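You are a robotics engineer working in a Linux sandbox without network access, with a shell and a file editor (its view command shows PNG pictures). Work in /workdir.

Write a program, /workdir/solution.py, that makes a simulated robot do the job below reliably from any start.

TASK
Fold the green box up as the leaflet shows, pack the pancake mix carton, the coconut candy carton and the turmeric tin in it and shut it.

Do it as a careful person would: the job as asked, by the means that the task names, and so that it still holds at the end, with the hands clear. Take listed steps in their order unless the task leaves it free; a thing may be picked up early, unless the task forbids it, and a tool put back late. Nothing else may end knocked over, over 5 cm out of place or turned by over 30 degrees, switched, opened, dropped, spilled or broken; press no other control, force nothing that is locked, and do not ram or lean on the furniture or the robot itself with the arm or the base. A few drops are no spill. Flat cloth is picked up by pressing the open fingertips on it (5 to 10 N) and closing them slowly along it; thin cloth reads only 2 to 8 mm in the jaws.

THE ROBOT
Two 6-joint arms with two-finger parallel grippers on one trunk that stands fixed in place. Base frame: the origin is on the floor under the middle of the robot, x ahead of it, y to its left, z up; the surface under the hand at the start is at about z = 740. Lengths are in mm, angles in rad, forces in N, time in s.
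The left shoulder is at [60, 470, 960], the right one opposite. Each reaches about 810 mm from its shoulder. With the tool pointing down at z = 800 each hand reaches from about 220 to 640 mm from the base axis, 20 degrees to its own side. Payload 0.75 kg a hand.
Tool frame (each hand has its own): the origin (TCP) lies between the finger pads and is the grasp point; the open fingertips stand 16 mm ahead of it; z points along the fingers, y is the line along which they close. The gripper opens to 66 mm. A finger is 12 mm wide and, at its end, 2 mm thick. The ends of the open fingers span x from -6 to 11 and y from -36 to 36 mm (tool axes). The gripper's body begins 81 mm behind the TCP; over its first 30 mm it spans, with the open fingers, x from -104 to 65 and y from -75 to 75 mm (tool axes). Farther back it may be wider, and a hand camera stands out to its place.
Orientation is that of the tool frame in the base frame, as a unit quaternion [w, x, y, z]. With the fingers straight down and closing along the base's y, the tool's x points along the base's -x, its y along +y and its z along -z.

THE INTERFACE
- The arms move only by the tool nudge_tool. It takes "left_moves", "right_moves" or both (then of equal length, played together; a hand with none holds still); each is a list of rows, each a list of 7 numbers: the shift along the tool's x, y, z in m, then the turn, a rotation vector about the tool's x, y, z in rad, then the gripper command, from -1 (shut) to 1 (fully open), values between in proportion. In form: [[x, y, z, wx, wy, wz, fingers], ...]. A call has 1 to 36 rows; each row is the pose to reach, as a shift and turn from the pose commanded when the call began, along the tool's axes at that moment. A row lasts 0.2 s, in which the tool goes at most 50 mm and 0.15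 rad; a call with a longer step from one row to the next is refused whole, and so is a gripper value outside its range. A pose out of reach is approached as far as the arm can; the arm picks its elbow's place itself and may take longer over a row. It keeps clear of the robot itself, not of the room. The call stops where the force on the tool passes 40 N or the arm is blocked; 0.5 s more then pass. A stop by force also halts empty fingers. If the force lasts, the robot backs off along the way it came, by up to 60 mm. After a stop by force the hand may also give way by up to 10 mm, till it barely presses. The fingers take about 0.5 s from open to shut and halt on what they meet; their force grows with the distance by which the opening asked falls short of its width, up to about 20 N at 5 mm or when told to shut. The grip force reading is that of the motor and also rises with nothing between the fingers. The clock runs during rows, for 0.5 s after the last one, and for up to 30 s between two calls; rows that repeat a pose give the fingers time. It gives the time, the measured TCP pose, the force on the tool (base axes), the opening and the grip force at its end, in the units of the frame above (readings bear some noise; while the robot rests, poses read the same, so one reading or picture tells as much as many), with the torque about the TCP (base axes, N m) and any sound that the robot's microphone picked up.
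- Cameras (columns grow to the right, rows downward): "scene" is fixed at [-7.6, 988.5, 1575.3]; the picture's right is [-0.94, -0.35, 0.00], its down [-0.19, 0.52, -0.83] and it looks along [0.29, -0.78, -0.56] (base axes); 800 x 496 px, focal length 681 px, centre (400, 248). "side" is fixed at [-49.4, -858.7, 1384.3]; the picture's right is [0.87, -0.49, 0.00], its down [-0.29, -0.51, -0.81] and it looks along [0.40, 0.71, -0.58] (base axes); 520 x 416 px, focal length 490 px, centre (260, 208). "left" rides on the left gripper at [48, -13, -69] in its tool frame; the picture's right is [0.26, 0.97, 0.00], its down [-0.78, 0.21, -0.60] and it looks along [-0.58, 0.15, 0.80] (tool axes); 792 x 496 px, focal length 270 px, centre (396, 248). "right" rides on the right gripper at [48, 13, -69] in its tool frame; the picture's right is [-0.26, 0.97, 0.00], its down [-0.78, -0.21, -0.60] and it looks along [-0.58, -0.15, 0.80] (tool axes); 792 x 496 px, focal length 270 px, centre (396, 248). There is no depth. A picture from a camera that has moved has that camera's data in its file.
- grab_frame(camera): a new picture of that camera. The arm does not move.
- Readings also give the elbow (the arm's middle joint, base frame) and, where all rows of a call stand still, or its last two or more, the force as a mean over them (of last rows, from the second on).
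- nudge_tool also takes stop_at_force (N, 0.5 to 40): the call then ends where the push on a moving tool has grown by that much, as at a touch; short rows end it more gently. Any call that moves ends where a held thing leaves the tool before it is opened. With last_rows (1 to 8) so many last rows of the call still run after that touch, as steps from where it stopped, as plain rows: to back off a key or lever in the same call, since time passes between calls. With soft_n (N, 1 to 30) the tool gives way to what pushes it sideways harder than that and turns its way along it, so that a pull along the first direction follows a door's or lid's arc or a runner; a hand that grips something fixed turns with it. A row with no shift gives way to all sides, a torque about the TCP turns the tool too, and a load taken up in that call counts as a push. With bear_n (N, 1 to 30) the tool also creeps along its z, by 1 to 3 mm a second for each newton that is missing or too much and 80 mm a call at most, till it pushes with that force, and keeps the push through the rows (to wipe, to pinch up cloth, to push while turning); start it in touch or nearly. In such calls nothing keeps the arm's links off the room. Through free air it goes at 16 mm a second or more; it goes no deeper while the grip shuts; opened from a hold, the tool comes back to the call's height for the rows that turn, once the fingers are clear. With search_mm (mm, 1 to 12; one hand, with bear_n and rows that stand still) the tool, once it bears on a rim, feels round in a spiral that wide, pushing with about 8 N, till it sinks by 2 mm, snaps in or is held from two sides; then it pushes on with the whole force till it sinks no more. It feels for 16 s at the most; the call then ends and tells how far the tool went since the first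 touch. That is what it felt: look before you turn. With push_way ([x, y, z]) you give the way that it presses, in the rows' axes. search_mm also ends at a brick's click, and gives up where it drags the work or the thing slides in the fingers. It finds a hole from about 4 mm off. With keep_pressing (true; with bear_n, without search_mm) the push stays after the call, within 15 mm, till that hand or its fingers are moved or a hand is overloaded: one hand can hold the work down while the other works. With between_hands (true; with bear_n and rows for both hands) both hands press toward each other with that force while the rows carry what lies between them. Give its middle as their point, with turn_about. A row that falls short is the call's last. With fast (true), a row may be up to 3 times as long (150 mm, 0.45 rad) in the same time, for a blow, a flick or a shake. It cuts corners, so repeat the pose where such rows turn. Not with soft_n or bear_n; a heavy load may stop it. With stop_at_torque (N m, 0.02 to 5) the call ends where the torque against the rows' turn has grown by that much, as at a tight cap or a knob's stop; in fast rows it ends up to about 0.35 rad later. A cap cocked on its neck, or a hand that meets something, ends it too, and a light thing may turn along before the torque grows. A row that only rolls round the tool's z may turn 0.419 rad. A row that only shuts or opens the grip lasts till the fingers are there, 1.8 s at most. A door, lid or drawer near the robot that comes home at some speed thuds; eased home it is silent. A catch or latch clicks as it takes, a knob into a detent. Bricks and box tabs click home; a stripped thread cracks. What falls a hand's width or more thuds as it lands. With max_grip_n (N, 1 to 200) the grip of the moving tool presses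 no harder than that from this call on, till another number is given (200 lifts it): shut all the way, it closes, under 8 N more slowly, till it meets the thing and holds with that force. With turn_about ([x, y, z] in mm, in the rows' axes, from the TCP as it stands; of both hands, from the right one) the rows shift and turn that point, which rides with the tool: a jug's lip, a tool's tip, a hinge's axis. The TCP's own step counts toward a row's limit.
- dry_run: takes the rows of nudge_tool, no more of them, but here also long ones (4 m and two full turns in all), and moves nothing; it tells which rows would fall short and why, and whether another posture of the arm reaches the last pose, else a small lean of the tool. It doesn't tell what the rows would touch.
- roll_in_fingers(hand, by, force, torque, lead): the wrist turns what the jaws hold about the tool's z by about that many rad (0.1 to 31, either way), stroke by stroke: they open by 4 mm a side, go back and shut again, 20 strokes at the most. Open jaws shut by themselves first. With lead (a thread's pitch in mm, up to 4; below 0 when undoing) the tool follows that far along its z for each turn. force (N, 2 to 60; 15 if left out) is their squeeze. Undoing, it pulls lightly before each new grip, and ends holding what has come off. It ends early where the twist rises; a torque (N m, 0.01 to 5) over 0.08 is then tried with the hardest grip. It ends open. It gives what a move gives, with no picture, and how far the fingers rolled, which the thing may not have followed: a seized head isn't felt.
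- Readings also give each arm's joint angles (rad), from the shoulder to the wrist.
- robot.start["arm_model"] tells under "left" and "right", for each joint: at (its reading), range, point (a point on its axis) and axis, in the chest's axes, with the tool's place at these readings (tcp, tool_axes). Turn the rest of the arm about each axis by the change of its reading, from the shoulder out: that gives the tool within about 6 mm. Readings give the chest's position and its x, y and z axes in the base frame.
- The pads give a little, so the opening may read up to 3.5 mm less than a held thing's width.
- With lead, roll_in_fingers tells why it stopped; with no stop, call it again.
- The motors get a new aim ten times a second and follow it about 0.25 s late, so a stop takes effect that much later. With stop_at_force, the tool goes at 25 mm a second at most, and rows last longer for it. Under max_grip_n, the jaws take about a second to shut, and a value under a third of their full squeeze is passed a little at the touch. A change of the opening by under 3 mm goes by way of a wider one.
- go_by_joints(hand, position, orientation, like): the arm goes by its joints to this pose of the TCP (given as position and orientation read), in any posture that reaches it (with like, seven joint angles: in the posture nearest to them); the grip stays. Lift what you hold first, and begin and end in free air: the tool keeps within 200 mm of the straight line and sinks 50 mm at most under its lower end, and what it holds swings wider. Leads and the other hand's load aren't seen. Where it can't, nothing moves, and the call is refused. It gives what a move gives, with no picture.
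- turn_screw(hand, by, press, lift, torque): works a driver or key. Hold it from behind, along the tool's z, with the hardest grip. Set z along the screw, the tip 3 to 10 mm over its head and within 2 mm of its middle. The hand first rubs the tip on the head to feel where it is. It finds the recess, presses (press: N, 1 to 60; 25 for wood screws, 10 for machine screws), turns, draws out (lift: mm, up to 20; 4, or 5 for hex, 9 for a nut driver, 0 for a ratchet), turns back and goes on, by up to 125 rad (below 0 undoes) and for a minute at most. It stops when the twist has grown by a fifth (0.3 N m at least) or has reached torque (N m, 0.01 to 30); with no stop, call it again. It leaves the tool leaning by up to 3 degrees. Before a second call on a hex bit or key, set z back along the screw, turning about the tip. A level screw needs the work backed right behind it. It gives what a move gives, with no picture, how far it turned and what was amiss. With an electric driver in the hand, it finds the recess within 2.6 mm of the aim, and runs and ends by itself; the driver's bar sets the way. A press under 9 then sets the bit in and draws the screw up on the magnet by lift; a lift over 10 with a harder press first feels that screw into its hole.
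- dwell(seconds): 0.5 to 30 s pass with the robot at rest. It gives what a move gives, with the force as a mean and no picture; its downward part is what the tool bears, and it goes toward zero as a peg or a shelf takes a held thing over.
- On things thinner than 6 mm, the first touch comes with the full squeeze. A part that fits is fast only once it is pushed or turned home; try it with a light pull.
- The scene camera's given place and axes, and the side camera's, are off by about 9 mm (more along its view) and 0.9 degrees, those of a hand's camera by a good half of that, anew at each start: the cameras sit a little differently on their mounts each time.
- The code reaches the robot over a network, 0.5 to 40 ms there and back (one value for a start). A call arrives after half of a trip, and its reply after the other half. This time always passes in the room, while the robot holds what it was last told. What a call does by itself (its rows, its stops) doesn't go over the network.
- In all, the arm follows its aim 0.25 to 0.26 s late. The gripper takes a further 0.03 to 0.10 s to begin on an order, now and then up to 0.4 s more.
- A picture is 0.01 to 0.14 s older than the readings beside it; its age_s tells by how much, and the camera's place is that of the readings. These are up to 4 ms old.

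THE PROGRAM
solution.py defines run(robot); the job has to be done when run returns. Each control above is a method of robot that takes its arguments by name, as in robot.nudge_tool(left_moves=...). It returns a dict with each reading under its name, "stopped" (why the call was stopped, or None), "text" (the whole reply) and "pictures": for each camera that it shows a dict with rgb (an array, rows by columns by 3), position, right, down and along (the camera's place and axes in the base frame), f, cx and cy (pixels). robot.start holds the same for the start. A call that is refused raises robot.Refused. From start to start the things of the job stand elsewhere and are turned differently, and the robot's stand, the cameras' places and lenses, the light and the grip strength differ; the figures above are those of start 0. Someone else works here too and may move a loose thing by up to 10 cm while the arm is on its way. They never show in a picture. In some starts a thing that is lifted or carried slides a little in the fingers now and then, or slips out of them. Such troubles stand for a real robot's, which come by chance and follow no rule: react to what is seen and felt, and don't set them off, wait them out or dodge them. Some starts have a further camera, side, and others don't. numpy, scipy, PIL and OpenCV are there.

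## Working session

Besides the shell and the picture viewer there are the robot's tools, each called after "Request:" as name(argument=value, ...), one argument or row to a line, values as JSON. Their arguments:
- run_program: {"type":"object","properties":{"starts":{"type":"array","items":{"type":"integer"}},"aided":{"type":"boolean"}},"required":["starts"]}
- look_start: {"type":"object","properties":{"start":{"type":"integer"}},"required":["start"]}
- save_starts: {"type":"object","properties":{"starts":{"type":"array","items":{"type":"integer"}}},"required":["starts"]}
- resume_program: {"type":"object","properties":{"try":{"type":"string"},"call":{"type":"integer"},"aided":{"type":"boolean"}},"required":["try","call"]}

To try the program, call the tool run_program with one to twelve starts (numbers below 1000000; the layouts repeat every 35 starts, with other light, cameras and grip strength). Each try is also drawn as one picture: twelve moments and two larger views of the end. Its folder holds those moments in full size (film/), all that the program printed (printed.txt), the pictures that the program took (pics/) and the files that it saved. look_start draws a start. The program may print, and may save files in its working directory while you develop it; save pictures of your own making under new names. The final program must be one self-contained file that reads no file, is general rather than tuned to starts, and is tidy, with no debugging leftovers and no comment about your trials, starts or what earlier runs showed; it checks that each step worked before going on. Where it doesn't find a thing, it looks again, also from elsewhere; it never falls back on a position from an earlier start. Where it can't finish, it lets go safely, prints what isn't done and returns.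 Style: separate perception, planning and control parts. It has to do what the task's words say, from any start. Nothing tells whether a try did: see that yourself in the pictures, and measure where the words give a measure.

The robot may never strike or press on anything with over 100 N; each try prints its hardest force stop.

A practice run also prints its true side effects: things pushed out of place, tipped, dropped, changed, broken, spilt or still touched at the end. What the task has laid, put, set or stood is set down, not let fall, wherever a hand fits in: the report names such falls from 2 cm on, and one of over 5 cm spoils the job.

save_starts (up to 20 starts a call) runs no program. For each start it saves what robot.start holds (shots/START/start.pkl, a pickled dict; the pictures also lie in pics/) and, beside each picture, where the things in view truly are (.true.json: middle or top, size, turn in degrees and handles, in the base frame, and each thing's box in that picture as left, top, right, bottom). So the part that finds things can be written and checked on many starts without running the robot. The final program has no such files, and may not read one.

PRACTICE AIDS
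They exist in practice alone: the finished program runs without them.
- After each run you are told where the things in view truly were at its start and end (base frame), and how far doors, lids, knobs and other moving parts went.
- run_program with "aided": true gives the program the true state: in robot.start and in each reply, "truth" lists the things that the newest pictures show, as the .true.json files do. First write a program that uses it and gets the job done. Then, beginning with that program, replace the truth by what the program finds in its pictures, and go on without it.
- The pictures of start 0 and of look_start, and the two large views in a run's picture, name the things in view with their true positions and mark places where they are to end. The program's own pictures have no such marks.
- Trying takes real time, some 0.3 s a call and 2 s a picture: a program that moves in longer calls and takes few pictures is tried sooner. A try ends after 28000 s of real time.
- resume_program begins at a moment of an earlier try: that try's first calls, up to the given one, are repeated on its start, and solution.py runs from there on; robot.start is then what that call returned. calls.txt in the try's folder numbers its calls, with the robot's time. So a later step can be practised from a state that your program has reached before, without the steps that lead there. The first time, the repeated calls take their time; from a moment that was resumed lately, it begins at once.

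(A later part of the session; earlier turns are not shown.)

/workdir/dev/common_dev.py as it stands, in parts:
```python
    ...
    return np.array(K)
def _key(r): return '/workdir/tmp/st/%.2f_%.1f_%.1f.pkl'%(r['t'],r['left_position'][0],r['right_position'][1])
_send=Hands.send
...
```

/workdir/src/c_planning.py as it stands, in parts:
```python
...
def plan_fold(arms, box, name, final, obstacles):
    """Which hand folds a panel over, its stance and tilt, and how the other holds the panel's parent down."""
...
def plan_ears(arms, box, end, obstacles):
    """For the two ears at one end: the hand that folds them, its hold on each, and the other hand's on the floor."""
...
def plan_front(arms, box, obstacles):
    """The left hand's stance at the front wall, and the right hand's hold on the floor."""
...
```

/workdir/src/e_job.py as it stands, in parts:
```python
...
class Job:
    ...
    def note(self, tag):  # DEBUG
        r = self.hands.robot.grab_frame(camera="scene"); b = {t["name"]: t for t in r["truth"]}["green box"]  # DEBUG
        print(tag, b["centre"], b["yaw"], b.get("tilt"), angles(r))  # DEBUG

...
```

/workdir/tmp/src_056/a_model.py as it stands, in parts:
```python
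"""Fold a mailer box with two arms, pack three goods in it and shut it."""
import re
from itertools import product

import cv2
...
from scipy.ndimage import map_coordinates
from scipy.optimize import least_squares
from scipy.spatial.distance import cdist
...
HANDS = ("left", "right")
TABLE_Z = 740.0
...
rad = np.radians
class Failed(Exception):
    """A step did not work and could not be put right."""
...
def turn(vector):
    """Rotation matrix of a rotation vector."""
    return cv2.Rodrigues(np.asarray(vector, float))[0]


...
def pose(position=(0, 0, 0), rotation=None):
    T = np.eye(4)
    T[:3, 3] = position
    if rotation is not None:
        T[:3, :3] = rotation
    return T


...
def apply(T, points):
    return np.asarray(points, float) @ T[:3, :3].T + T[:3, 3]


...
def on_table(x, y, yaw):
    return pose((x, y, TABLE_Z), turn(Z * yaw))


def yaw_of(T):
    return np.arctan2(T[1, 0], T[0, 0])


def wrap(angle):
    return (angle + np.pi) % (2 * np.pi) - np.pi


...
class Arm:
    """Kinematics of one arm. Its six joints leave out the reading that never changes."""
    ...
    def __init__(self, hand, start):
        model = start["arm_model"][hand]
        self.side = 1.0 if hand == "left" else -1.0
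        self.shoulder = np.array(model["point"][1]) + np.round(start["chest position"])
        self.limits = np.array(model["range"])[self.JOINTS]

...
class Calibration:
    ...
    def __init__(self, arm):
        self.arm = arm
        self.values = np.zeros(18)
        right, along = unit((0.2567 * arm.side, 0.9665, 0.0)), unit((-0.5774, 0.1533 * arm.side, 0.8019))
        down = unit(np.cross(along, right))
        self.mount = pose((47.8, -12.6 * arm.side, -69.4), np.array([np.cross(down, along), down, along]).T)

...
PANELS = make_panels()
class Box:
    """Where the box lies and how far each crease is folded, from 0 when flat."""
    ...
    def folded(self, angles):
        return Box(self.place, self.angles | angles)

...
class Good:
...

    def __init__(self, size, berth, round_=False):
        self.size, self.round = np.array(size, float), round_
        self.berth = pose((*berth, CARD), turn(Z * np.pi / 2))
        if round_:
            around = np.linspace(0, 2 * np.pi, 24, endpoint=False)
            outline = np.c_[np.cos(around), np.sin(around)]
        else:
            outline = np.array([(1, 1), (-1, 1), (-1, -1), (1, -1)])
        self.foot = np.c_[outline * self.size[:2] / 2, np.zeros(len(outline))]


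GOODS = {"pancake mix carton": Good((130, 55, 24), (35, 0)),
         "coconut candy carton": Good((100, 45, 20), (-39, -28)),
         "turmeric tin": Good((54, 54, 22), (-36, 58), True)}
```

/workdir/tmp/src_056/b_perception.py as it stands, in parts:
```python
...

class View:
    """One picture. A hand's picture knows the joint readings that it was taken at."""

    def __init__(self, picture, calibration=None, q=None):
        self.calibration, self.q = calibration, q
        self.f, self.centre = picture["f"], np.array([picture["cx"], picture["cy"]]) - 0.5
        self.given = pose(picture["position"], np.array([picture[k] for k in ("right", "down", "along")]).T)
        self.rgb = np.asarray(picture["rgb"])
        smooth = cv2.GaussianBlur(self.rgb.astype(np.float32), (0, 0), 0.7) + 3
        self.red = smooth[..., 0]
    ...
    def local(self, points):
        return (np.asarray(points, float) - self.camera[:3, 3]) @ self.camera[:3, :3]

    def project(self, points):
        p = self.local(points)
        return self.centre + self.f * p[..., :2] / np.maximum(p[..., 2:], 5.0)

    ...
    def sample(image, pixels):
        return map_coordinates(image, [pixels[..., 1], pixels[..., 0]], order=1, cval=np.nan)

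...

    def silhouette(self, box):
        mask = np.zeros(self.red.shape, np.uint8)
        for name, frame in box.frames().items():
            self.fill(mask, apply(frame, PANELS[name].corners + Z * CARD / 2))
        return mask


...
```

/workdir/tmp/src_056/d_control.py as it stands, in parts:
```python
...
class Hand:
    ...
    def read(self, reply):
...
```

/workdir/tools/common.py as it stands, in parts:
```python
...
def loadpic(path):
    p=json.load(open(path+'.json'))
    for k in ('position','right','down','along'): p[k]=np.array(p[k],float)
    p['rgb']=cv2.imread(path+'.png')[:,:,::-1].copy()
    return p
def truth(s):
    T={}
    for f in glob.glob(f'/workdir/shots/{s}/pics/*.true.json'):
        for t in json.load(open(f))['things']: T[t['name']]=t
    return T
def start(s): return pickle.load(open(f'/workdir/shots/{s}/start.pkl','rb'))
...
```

```bash
cd /workdir
cat tools/common.py; ls shots/3 shots/3/pics; python3 - <<'EOF'
import sys; sys.path.insert(0,'tools')
from common import *
import cv2, numpy as np, json
ims=[]
for s in (1,3,5,9,14,16,20,23,27,30,32,34):
    im=cv2.imread(f'shots/{s}/pics/000_scene.png'); im=cv2.resize(im,(480,298),interpolation=cv2.INTER_AREA); cv2.putText(im,str(s),(5,20),0,.7,(0,0,255),2); ims.append(im)
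cv2.imwrite('tmp/m.png',np.vstack([np.hstack(ims[i:i+3]) for i in range(0,12,3)]))
print([ (t['name'],{k:v for k,v in t.items() if k not in('name',)}) for t in json.load(open('shots/3/pics/000_scene.true.json')) if 'green box ' not in t['name']] if isinstance(json.load(open('shots/3/pics/000_scene.true.json')),list) else json.load(open('shots/3/pics/000_scene.true.json')).keys())
EOF
```

```text
import json,glob,pickle,numpy as np,cv2
def loadpic(path):
    p=json.load(open(path+'.json'))
    for k in ('position','right','down','along'): p[k]=np.array(p[k],float)
    p['rgb']=cv2.imread(path+'.png')[:,:,::-1].copy()
    return p
def truth(s):
    T={}
    for f in glob.glob(f'/workdir/shots/{s}/pics/*.true.json'):
        for t in json.load(open(f))['things']: T[t['name']]=t
    return T
def start(s): return pickle.load(open(f'/workdir/shots/{s}/start.pkl','rb'))
def proj(p,P):
    d=np.asarray(P,float)-p['position']; z=d@p['along']
    return np.stack([p['cx']+p['f']*(d@p['right'])/z,p['cy']+p['f']*(d@p['down'])/z],-1)
shots/3:
pics
start.pkl

shots/3/pics:
000_left.json
000_left.png
000_left.true.json
000_right.json
000_right.png
000_right.true.json
000_scene.json
000_scene.png
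000_scene.true.json
000_side.json
000_side.png
000_side.true.json
dict_keys(['time_s', 'things'])
```

View /workdir/tmp/m.png

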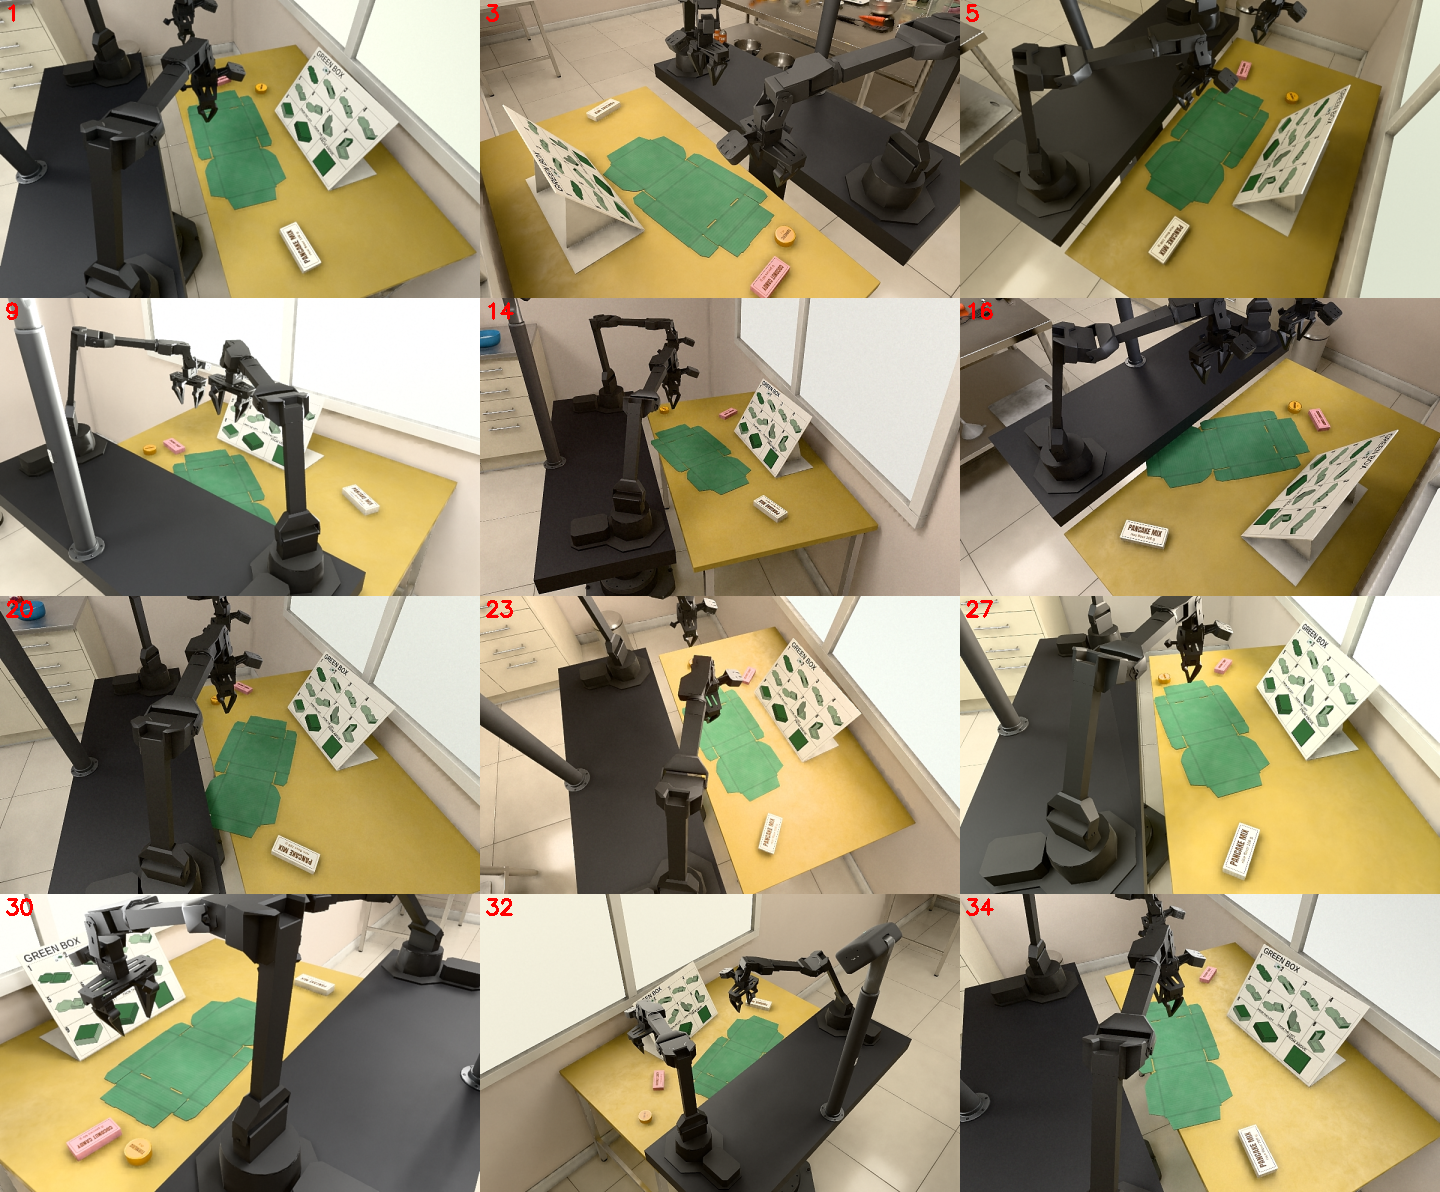

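```bash
cd /workdir && python3 - <<'EOF'
import sys; sys.path.insert(0,'tools')
from common import *
import cv2, numpy as np, json
ims=[]
for s in (1,5,9,20,23,30):
  for c in ('left','right'):
    im=cv2.imread(f'shots/{s}/pics/000_{c}.png'); im=cv2.resize(im,(480,300),interpolation=cv2.INTER_AREA); cv2.putText(im,str(s)+c,(5,20),0,.7,(0,0,255),2); ims.append(im)
cv2.imwrite('tmp/m.png',np.vstack([np.hstack(ims[i:i+4]) for i in range(0,12,4)]))
T=truth(9)
for n,t in T.items():
    if 'green box ' not in n: print(t)
for s in range(35):
    st=start(s); T=truth(s); L=[t for n,t in T.items() if 'leaflet' in n]
    if s%3==0: print(s,np.round(st['left_position']),np.round(st['right_position']),L and (L[0]['centre'],L[0]['yaw']))
EOF
```

```text
{'name': 'green box', 'centre': [332.0, 31.0, 741.0], 'size': [183.0, 193.0, 3.0], 'yaw': 144.0, 'tilt': 0, 'foot_top_z': [740.0, 743.0], 'box': [114, 0, 349, 123]}
{'name': 'pancake mix carton', 'centre': [544.0, -431.0, 752.0], 'size': [130.0, 55.0, 24.0], 'yaw': -118.0, 'tilt': 0, 'foot_top_z': [740.0, 764.0]}
{'name': 'coconut candy carton', 'centre': [399.0, 324.0, 750.0], 'size': [100.0, 45.0, 20.0], 'yaw': -102.0, 'tilt': 0, 'foot_top_z': [740.0, 760.0], 'box': [446, 98, 551, 189]}
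{'name': 'turmeric tin', 'centre': [314.0, 377.0, 751.0], 'size': [54.0, 54.0, 22.0], 'yaw': 150.0, 'tilt': 0, 'foot_top_z': [740.0, 762.0], 'box': [562, 36, 640, 108]}
{'name': 'leaflet', 'centre': [650.0, 23.0, 873.0], 'size': [420.0, 193.0, 265.0], 'yaw': -94.0, 'tilt': 0, 'foot_top_z': [740.0, 1005.0], 'box': [0, 124, 378, 496]}
0 [ 320.  153. 1046.] [ 322. -147. 1036.] []
3 [ 388.  334. 1000.] [ 288.  -29. 1046.] []
6 [ 329.  132. 1056.] [ 370. -195. 1040.] []
9 [404. 220. 976.] [ 276.  -92. 1072.] ([650.0, 23.0, 873.0], -94.0)
12 [ 337.  248. 1035.] [ 343.  -89. 1008.] []
15 [385. 163. 974.] [ 335. -114. 1043.] []
18 [375. 184. 975.] [ 337. -110. 1030.] []
21 [ 331.  128. 1051.] [ 374. -188. 1018.] []
24 [ 409.  332. 1012.] [ 287.  -38. 1042.] []
27 [ 379.  242. 1068.] [ 350.  -52. 1001.] []
30 [392. 419. 986.] [287.  37. 944.] []
33 [ 368.  200. 1024.] [ 340.  -99. 1006.] []
```

View /workdir/tmp/m.png

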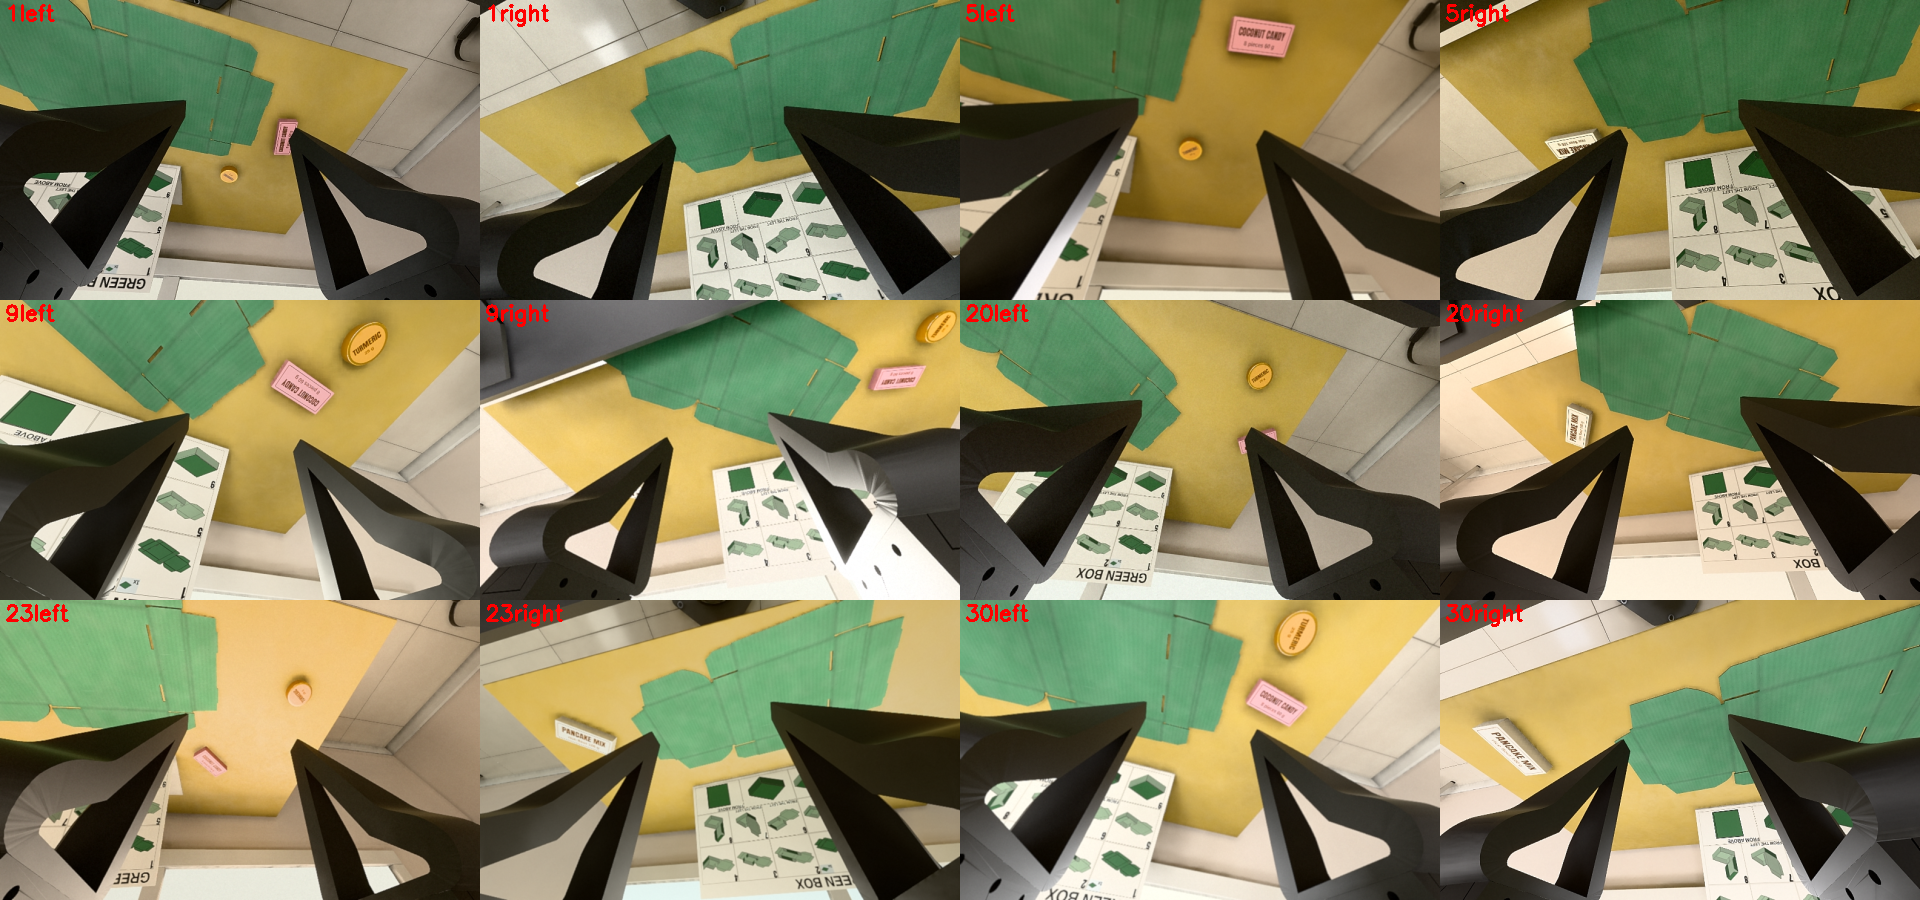

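```bash
cd /workdir && python3 - <<'EOF'
import sys; sys.path.insert(0,'tools')
from common import *
import cv2, numpy as np, json
rows=[]
for name,cam,ss in (('turmeric tin','left',(0,3,5,9,14,20,23,26,30,33)),('turmeric tin','scene',(0,3,5,9,14,16,23,27,30,32)),('coconut candy carton','left',(0,3,5,9,14,16,23,26,30,33)),('pancake mix carton','right',(0,3,5,6,14,20,23,26,30,33)),('pancake mix carton','scene',(0,3,5,9,14,20,23,26,30,32))):
    row=[]
    for s in ss:
        im=cv2.imread(f'shots/{s}/pics/000_{cam}.png'); T={t['name']:t for t in json.load(open(f'shots/{s}/pics/000_{cam}.true.json'))['things']}
        if name in T and 'box' in T[name]:
            l,t,r,b=T[name]['box']; c=((l+r)/2,(t+b)/2); R=int(max(r-l,b-t)*.75)
            row.append(cv2.resize(cv2.getRectSubPix(im,(2*R,2*R),c),(150,150),interpolation=cv2.INTER_CUBIC))
        else: row.append(np.zeros((150,150,3),np.uint8))
    rows.append(np.hstack(row))
cv2.imwrite('tmp/m.png',np.vstack(rows))
EOF
```

```text
(no output)
```

View /workdir/tmp/m.png

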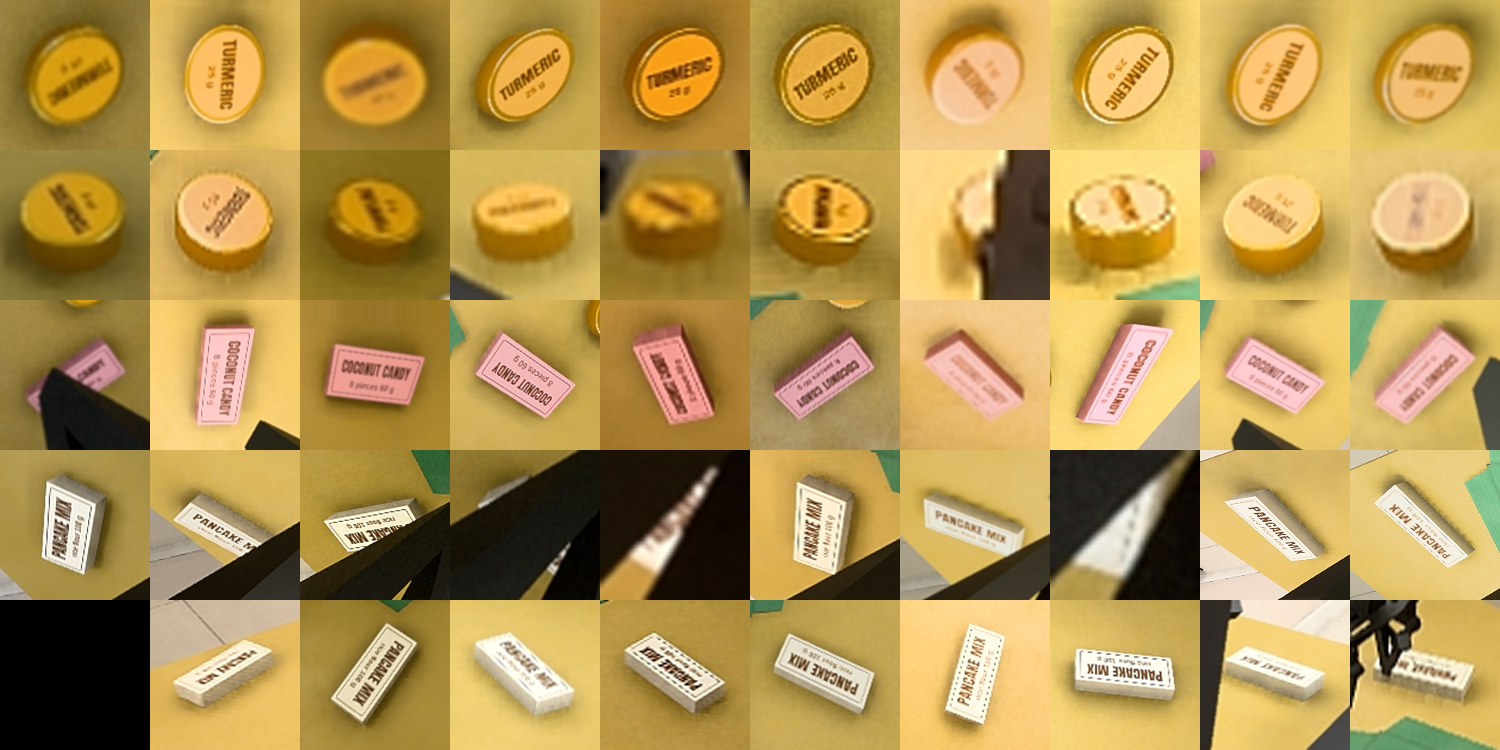

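```bash
cd /workdir && python3 - <<'EOF'
s=open('src/b_perception.py').read()
s=s.replace('''class View:
    """One picture.''','''CELL = 4.0
GRID = np.stack(np.meshgrid(np.arange(120, 1000, CELL), np.arange(-700, 700, CELL), indexing="ij"), axis=-1)


def ramp(values, low, high):
    return np.clip((values - low) / (high - low), 0, 1)


class View:
    """One picture.''')
s=s.replace('''    def silhouette(self, box):''','''    @cached_property
    def kinds(self):
        """How much each pixel looks like each thing, from 0 to 1, with colours judged against the table's."""
        green, yellow, lit = self.greenness, self.yellowness, ramp(self.bright, 45, 70)
        plain = (yellow > 0.3) & (np.abs(green + 0.2) < 0.22) & (lit > 0.9)
        usual = [np.median(image[plain]) if plain.any() else value for image, value in ((green, -0.17), (yellow, 0.8))]
        plain &= (np.abs(green - usual[0]) < 0.08) & (np.abs(yellow / usual[1] - 1) < 0.4)

        def around(image):
            small = cv2.resize(image.astype(np.float32), None, fx=0.125, fy=0.125, interpolation=cv2.INTER_AREA)
            return cv2.resize(cv2.GaussianBlur(small, (0, 0), 6), image.shape[::-1])

        table = [(around(image * plain) + 0.02 * value) / (around(plain) + 0.02) for image, value in zip((green, yellow), usual)]
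        hue, depth = green - table[0], yellow / table[1]
        odd = ramp(np.hypot(hue / 0.045, (depth - 1) / 0.35), 0.7, 1.4)
        pale, reddish = ramp(depth, 0.55, 0.35), ramp(green, -0.13, -0.2)
        kinds = {"card": ramp(green, 0.08, 0.2) * ramp(self.bright, 25, 45),
                 "table": (1 - odd) * lit,
                 "white": pale * (1 - reddish) * ramp(green, 0.1, 0.04) * ramp(self.bright / np.median(self.bright[plain]) if plain.any() else lit, 0.45, 0.7),
                 "pink": ramp(depth, 0.45, 0.3) * reddish * lit,
                 "orange": odd * ramp(depth, 0.3, 0.45) * ramp(hue, 0.03, 0.0) * lit}
        return {kind: mask.astype(np.float32) for kind, mask in kinds.items()}

    def from_above(self, kind, height=0.0):
        """A kind's mask as it would lie on the grid, were all that is seen so high above the table."""
        points = np.dstack([GRID, np.full(GRID.shape[:2], TABLE_Z + height)])
        pixels = np.where(self.local(points)[..., 2:] > 40, self.project(points), -9).astype(np.float32)
        return cv2.remap(self.kinds[kind], pixels, None, cv2.INTER_LINEAR)

    def silhouette(self, box):''')
s+='''

def stencil(outlines, yaw, reach):
    """Flat outlines, turned about their origin, on a patch of the grid that reaches so far to each side."""
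    half = int(reach / CELL)
    patch = np.zeros((2 * half + 1,) * 2, np.uint8)
    for outline in outlines:
        cells = (np.asarray(outline, float)[:, :2] @ turn(Z * yaw)[:2, :2].T / CELL + half)[:, ::-1]
        cv2.fillPoly(patch, [np.round(cells * 8).astype(np.int32)], 1, shift=3)
    return patch.astype(np.float32)


def rectangle(x0, x1, y0, y1):
    return [(x0, y0), (x1, y0), (x1, y1), (x0, y1)]


def best_match(layers, yaws, reach):
    """Where some outlines, each laid on its own map, cover the most. Gives the mean cover and the place."""
    best = (-np.inf, None)
    for yaw in yaws:
        score = 0
        for outlines, image in layers:
            patch = stencil(outlines, yaw, reach)
            score = score + cv2.filter2D(image, -1, patch / patch.sum(), borderType=cv2.BORDER_CONSTANT)
        cell = np.unravel_index(score.argmax(), score.shape)
        if score[cell] > best[0]:
            best = (score[cell], on_table(*GRID[cell], yaw))
    return best


def overview(views, kind, height=0.0):
    """On the grid, the share of a kind among all that the pictures show there."""
    seen = sum(view.from_above(k, height) for view in views for k in view.kinds)
    return sum(view.from_above(kind, height) for view in views) / (seen + 0.3)


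def find_blank(views):
    """The flat blank's rough place, or None."""
    outlines = [panel.corners for panel in PANELS.values()]
    layers = [(outlines, overview(views, "card") - overview(views, "table"))]
    _, place = best_match(layers, rad(np.arange(0, 360, 8)), 390)
    cover, place = best_match(layers, yaw_of(place) + rad(np.arange(-6, 7, 1.5)), 390)
    return place if cover > 0.4 else None


def find_table_edge(views):
    """How near to the robot the table is seen to come."""
    share = overview(views, "table")[:, np.abs(GRID[0, :, 1]) < 550]
    enough = np.percentile(share, 75, axis=1) > 0.5
    return GRID[np.argmax(np.convolve(enough, np.ones(5))[4:] == 5), 0, 0]


def find_leaflet(views):
    """The middle of the leaflet's foot, with x pointing away from the robot, or None."""
    white, table = overview(views, "white"), overview(views, "table")
    layers = [([rectangle(0, 20, -210, 210)], white - table), ([rectangle(-20, 0, -210, 210)], table - white),
              ([rectangle(-4, 12, s * 214, s * 250) for s in (1, -1)], table - white)]
    cover, place = best_match(layers, rad(np.arange(-45, 46, 3)), 260)
    return place if cover > 1.2 else None


def find_good(views, name, near=None):
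    """A good's rough place on the table, anywhere or within 160 mm of a place, and how well it shows."""
    good = GOODS[name]
    height = 0.8 * good.size[2]
    own, table = overview(views, good.kind, height), overview(views, "table", height)
    if near is not None:
        own = own * (np.linalg.norm(GRID - near[:2, 3], axis=2) < 160 + good.size[0] / 2)
    x, y = good.size[:2] / 2 + 10
    rim = [rectangle(s * x, s * (x + 14), -y, y) for s in (1, -1)] + [rectangle(-x, x, s * y, s * (y + 14)) for s in (1, -1)]
    layers = [([good.foot], 2 * own - table), (rim, 0.7 * table - 1.5 * own)]
    return best_match(layers, [0.0] if good.round else rad(np.arange(0, 180, 7.5)), 100)


def fit_good(views, name, guess, height=0.0):
    """A good's place from its outline in the pictures, and how sharply that outline shows, from 0 to 1."""
    good = GOODS[name]
    corners = np.vstack([good.foot + Z * height, good.foot + Z * (height + good.size[2])])

    def contrast(values, spread):
        place, steps = on_table(*values[:2], values[2] / 40), []
        for view in views:
            points = apply(place, corners)
            if view.local(points)[:, 2].min() < 30:
                continue
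            hull = cv2.convexHull(view.project(points).astype(np.float32))[:, 0]
            sides = np.roll(hull, -1, axis=0) - hull
            share = np.linspace(0.05, 0.95, 2 if good.round else 10)[:, None, None]
            outward = spread * view.f / np.linalg.norm(view.local(place[:3, 3])) * sides[:, ::-1] * (1, -1)
            outward /= np.linalg.norm(sides, axis=1, keepdims=True) + 1e-6
            step = sum(s * view.sample(view.kinds[good.kind], hull + share * sides - s * k * outward)
                       for s in (1, -1) for k in (0.33, 0.67, 1)) / 3
            steps.append(np.average(np.nan_to_num(step).mean(axis=0), weights=np.linalg.norm(sides, axis=1)))
        return -np.sum(np.square(np.maximum(steps, 0)))

    values = np.array([*guess[:2, 3], 40 * yaw_of(guess)])
    for spread in (16, 7, 3):
        simplex = values + np.vstack([np.zeros(3), spread * 0.7 * np.eye(3)])
        result = minimize(contrast, values, (spread,), "Nelder-Mead", options={"initial_simplex": simplex, "xatol": 0.2, "fatol": 1e-3})
        values = result.x
    return pose(Z * height) @ on_table(*values[:2], values[2] / 40), np.sqrt(-result.fun / len(views))
'''
open('src/b_perception.py','w').write(s)
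s=open('src/a_model.py').read()
s=s.replace('import re\n','import re\nfrom functools import cached_property\n').replace('import least_squares','import minimize')
s=s.replace('def __init__(self, size, berth, round_=False):\n        self.size, self.round = np.array(size, float), round_','def __init__(self, size, kind, berth, round_=False):\n        self.size, self.kind, self.round = np.array(size, float), kind, round_')
s=s.replace('24), (35, 0))','24), "white", (35, 0))').replace('20), (-39, -28))','20), "pink", (-39, -28))').replace('22), (-36, 58), True)','22), "orange", (-36, 58), True)')
open('src/a_model.py','w').write(s)
EOF
grep -n least_squares src/*.py; cat > tools/t8.py <<'EOF'
import sys,time; sys.path.insert(0,'/workdir/tools')
from common import *
exec(''.join(open(f).read() for f in sorted(glob.glob('/workdir/src/[a-c]_*.py'))))
for s in (map(int,sys.argv[1:]) if sys.argv[1:] else range(35)):
    T=truth(s); t0=time.time()
    V=[View(loadpic(f'/workdir/shots/{s}/pics/000_{c}')) for c in ('scene','left','right')]
    b=find_blank(V); g=T['green box']; t1=time.time()
    out='%2d box %s'%(s,np.round([*g['centre'][:2],g['yaw']%360]).astype(int))
    out+=' err %s'%(None if b is None else np.round([*(b[:2,3]-g['centre'][:2]),np.degrees(wrap(yaw_of(b)-rad(g['yaw'])))]).astype(int))
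    L=find_leaflet(V); out+=' edge %d leaf %s'%(find_table_edge(V),None if L is None else np.round([*L[:2,3],np.degrees(yaw_of(L))]).astype(int))
    if 'leaflet' in T: out+='(%d %d %d)'%(T['leaflet']['centre'][0]-96,T['leaflet']['centre'][1],T['leaflet']['yaw']+90)
    for n in GOODS:
        c,p=find_good(V,n); out+=' | %.1f %s'%(c,np.round(np.linalg.norm(p[:2,3]-T[n]['centre'][:2])).astype(int) if n in T else '?')
        if n in T: out+=' @%d,%d'%tuple(T[n]['centre'][:2])
    print(out,'%.1f %.1f'%(t1-t0,time.time()-t1))
EOF
python3 tools/t8.py
```

```text
 0 box [416  10 178] err [ 0  6 -2] edge 192 leaf [576  -4  -9] | 1.8 41 @409,-531 | 1.9 2 @437,346 | 1.7 0 @328,304 0.6 1.2
 1 box [449 106 178] err [7 6 0] edge 284 leaf [680 -88   6] | 1.8 17 @502,-442 | 1.5 12 @494,388 | 1.9 15 @654,269 0.5 1.2
 2 box [452 101 147] err [ -4 -21   0] edge 292 leaf [700  84   6] | 1.7 23 @420,-397 | 1.3 17 @411,419 | 1.1 34 @608,330 0.5 1.2
 3 box [420 112 192] err [12 16  0] edge 244 leaf [600 -88   3] | 1.6 41 @468,-513 | 1.9 19 @435,426 | 1.5 14 @325,366 0.5 1.1
 4 box [423  87 187] err [ -7 -23   4] edge 292 leaf [668 -88 -15] | 1.5 42 @592,-499 | 1.1 16 @668,226 | 1.2 21 @463,376 0.5 1.2
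 5 box [364  50 176] err [-20  14   2] edge 180 leaf [548 -20   6] | 1.5 11 @433,-427 | 1.1 20 @317,367 | 1.1 13 @559,310 0.5 1.2
 6 box [475 -29 168] err [-3  5  0] edge 344 leaf [748 -96  -3] | 1.8 21 @598,-497 | 1.2 14 @672,263 | 1.8 8 @482,308 0.5 1.2
 7 box [452 101 184] err [-16   3  -2] edge 260 leaf [616 -24  -6] | 1.5 24 @520,-404 | 1.5 6 @541,428 | 1.9 14 @312,407 0.5 1.2
 8 box [409   0 188] err [3 8 1] edge 224 leaf [ 616 -172    3] | 1.7 13 @355,-446 | 1.7 13 @418,303 | 2.0 13 @301,274 0.5 1.2
 9 box [332  31 144] err [ -76 -151 -174] edge 244 leaf [540  60  -6](554 23 -4) | 1.9 22 @544,-431 | 1.0 12 @399,324 | 1.3 21 @314,377 0.5 1.2
10 box [437  30 190] err [ -5 -10  -1] edge 228 leaf [604  28   6] | 1.5 583 @394,-430 | 1.8 14 @400,307 | 1.9 29 @397,486 0.5 1.3
11 box [495  30 173] err [-3 -2 -2] edge 332 leaf [760  12  12] | 1.9 13 @516,-467 | 1.4 9 @593,405 | 1.2 16 @488,431 0.5 1.2
12 box [459  78 185] err [1 6 2] edge 220 leaf [660  52   6] | 1.4 8 @408,-432 | 1.6 11 @631,349 | 1.6 13 @300,374 0.5 1.2
13 box [448  80 179] err [ -8 -32   1] edge 264 leaf [644  68   6] | 1.6 31 @529,-398 | 0.9 24 @477,421 | 2.0 55 @354,388 0.5 1.3
14 box [380 100 197] err [8 4 0] edge 236 leaf [652 -28   6] | 1.7 3 @574,-426 | 0.9 649 @648,350 | 1.4 22 @323,487 0.5 1.2
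15 box [404 -29 164] err [ -60 -175 -180] edge 220 leaf [644 -96   3] | 1.8 22 @464,-496 | 1.6 24 @496,276 | 1.2 12 @359,295 0.5 1.2
16 box [367  43 145] err [-15   1  -1] edge 172 leaf [552 -12  -6] | 1.7 18 @363,-446 | 1.8 19 @503,320 | 1.8 25 @397,313 0.5 1.3
17 box [405  33 160] err [-25  -1  -3] edge 224 leaf [596 -84 -18] | 1.4 35 @598,-418 | 1.0 25 @623,266 | 1.1 373 @380,323 0.7 1.4
18 box [460   7 185] err [0 1 0] edge 228 leaf [672  24   3] | 1.9 5 @575,-448 | 1.3 14 @528,341 | 1.5 7 @373,351 0.5 1.2
19 box [388  75 165] err [-4  1 -5] edge 240 leaf [652  76   0] | 1.3 189 @324,-379 | 1.5 34 @384,501 | 1.8 14 @533,344 0.6 1.3
20 box [425   4 149] err [-1  0 -8] edge 248 leaf [676  20   3] | 1.4 911 @398,-441 | 1.0 1 @481,448 | 1.2 12 @324,377 0.5 1.2
21 box [412 -48 155] err [ -92 -148  178] edge 208 leaf [636 -36  15] | 1.7 22 @609,-446 | 1.5 30 @487,232 | 1.7 37 @316,399 0.5 1.2
22 box [425 172 153] err [-1  0 -1] edge 236 leaf [612  72  -6] | 1.6 182 @354,-324 | 1.9 6 @628,472 | 1.4 13 @439,517 0.6 1.3
23 box [400 113 187] err [ 8 -9 -2] edge 220 leaf [632 -20   6] | 1.7 12 @395,-404 | 1.6 9 @624,329 | 1.4 514 @388,503 0.5 1.2
24 box [395  84 164] err [ -63 -160 -180] edge 212 leaf [596 108   0] | 1.9 18 @626,-320 | 1.8 23 @523,441 | 1.7 17 @401,415 0.5 1.2
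25 box [373 -59 165] err [-9 15 -1] edge 208 leaf [588 -20   9] | 1.8 26 @463,-484 | 1.8 20 @448,234 | 1.6 18 @314,267 0.5 1.3
26 box [375 -38 157] err [ 1 -2  0] edge 228 leaf [648  56  -6] | 1.7 9 @575,-489 | 1.6 11 @315,382 | 1.6 12 @351,276 0.5 1.2
27 box [395  79 189] err [  1 -15   2] edge 232 leaf [668   8   6] | 1.7 16 @410,-476 | 1.0 11 @553,379 | 1.3 46 @286,320 0.5 1.3
28 box [472  23 180] err [ 0  5 -2] edge 208 leaf [648  84   0] | 1.6 16 @513,-473 | 1.4 29 @420,353 | 1.5 25 @285,333 0.6 1.2
29 box [449  36 184] err [-5  4  1] edge 216 leaf [608 -48   6] | 1.9 4 @282,-396 | 1.9 6 @493,328 | 1.3 1 @349,301 0.6 1.2
30 box [439 249 183] err [-7  3 -1] edge 224 leaf [652 192   0] | 1.9 22 @351,-335 | 1.6 11 @418,548 | 1.4 521 @316,519 0.5 1.3
31 box [492  33 166] err [-16  -9  -1] edge 268 leaf [672  40 -18] | 1.6 13 @462,-479 | 2.0 19 @346,261 | 1.6 32 @594,356 0.5 1.2
32 box [295  32 194] err [ 1 -4 -5] edge 152 leaf [568 -28  12] | 1.3 249 @490,-398 | 1.8 17 @455,315 | 1.6 10 @343,479 0.5 1.3
33 box [412  45 172] err [12  7 -1] edge 232 leaf [648  40  -9] | 1.3 296 @337,-418 | 1.1 16 @492,310 | 1.2 998 @305,353 0.6 1.3
34 box [414  99 168] err [ -62 -155  178] edge 260 leaf [656 -92  12] | 2.2 17 @445,-415 | 1.2 6 @706,374 | 1.5 16 @396,372 0.6 1.3
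```

```bash
cd /workdir && sed -i 's/rad(np.arange(0, 360, 8)), 390/rad(np.arange(104, 257, 8)), 390/' src/b_perception.py && cat > tools/t9.py <<'EOF'
import sys,time; sys.path.insert(0,'/workdir/tools')
from common import *
exec(''.join(open(f).read() for f in sorted(glob.glob('/workdir/src/[a-c]_*.py'))))
st=start(0); arms={h:Arm(h,st) for h in HANDS}; none=np.zeros((0,4))
cost=[0]
def best_of(plans,what):
    if not plans: raise Failed(what)
    p=min(plans,key=lambda p:p[0]); cost[0]+=p[0]; return p[1:]
def c(f):
    cost[0]=0
    try: r=f(); return '%5.1f'%cost[0],r
    except Failed: return '  inf',None
for x,y,yaw in ((365,0,180),(365,60,180),(385,0,180),(385,40,180),(385,80,180),(400,0,180),(400,40,180),(385,20,190),(385,20,170)):
    b=Box(on_table(x,y,rad(yaw))); t=time.time(); out='%d %d %d:'%(x,y,yaw)
    for n,bb in (('far side',b),('near side',b.folded({'far side':rad(92)}))):
        k,r=c(lambda:plan_fold(arms,bb,n,158,none)); out+=' %s %s %s'%(n[0],k,r and (r[0][0],r[1].along,r[1].lean,r[1].flip))
    b2=b.folded({'far side':rad(92),'near side':rad(92)}|{f'{s} {e} ear':rad(-35) for s in('near','far') for e in('front','back')})
    for e in('front','back'): out+=' e%s'%c(lambda:plan_ears(arms,b2,e,none))[0]
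    b3=b2.folded({f'{s} {e} ear':rad(88) for s in('near','far') for e in('front','back')})
    out+=' F%s'%c(lambda:plan_front(arms,b3,none))[0]
    print(out,'%.0fs'%(time.time()-t),flush=True)
EOF
python3 tools/t9.py
```

```text
365 0 180: f   7.5 ('r', -78, 30, 1) n  47.3 ('r', -40, -10, 1) e  2.9 e  2.9 F  1.3 9s
365 60 180: f   7.1 ('l', 40, -20, -1) n  44.0 ('r', 0, -20, 1) e  2.0 e 12.9 F  1.3 8s
385 0 180: f   8.4 ('l', 78, -30, -1) n  45.5 ('l', 0, 0, 1) e  3.7 e  3.7 F  1.3 8s
385 40 180: f   8.1 ('l', 40, -30, -1) n  45.3 ('r', 0, 0, -1) e  1.9 e 11.7 F  1.3 7s
385 80 180: f   8.2 ('l', 40, -20, -1) n  42.7 ('r', -78, -40, 1) e  1.9 e  inf F  1.3 6s
400 0 180: f  10.2 ('r', -78, 30, 1) n   9.5 ('l', 0, 10, -1) e  5.4 e  5.4 F  1.3 7s
400 40 180: f   9.6 ('l', 78, -30, -1) n   6.4 ('r', 0, -20, -1) e  1.9 e  inf F  1.3 6s
385 20 190: f   6.8 ('l', 40, -30, -1) n   7.0 ('r', 78, -10, -1) e  5.2 e  inf F  1.1 6s
385 20 170: f   6.9 ('r', -78, 30, 1) n   6.8 ('l', -40, 10, 1) e  4.5 e  6.2 F  1.3 6s
```

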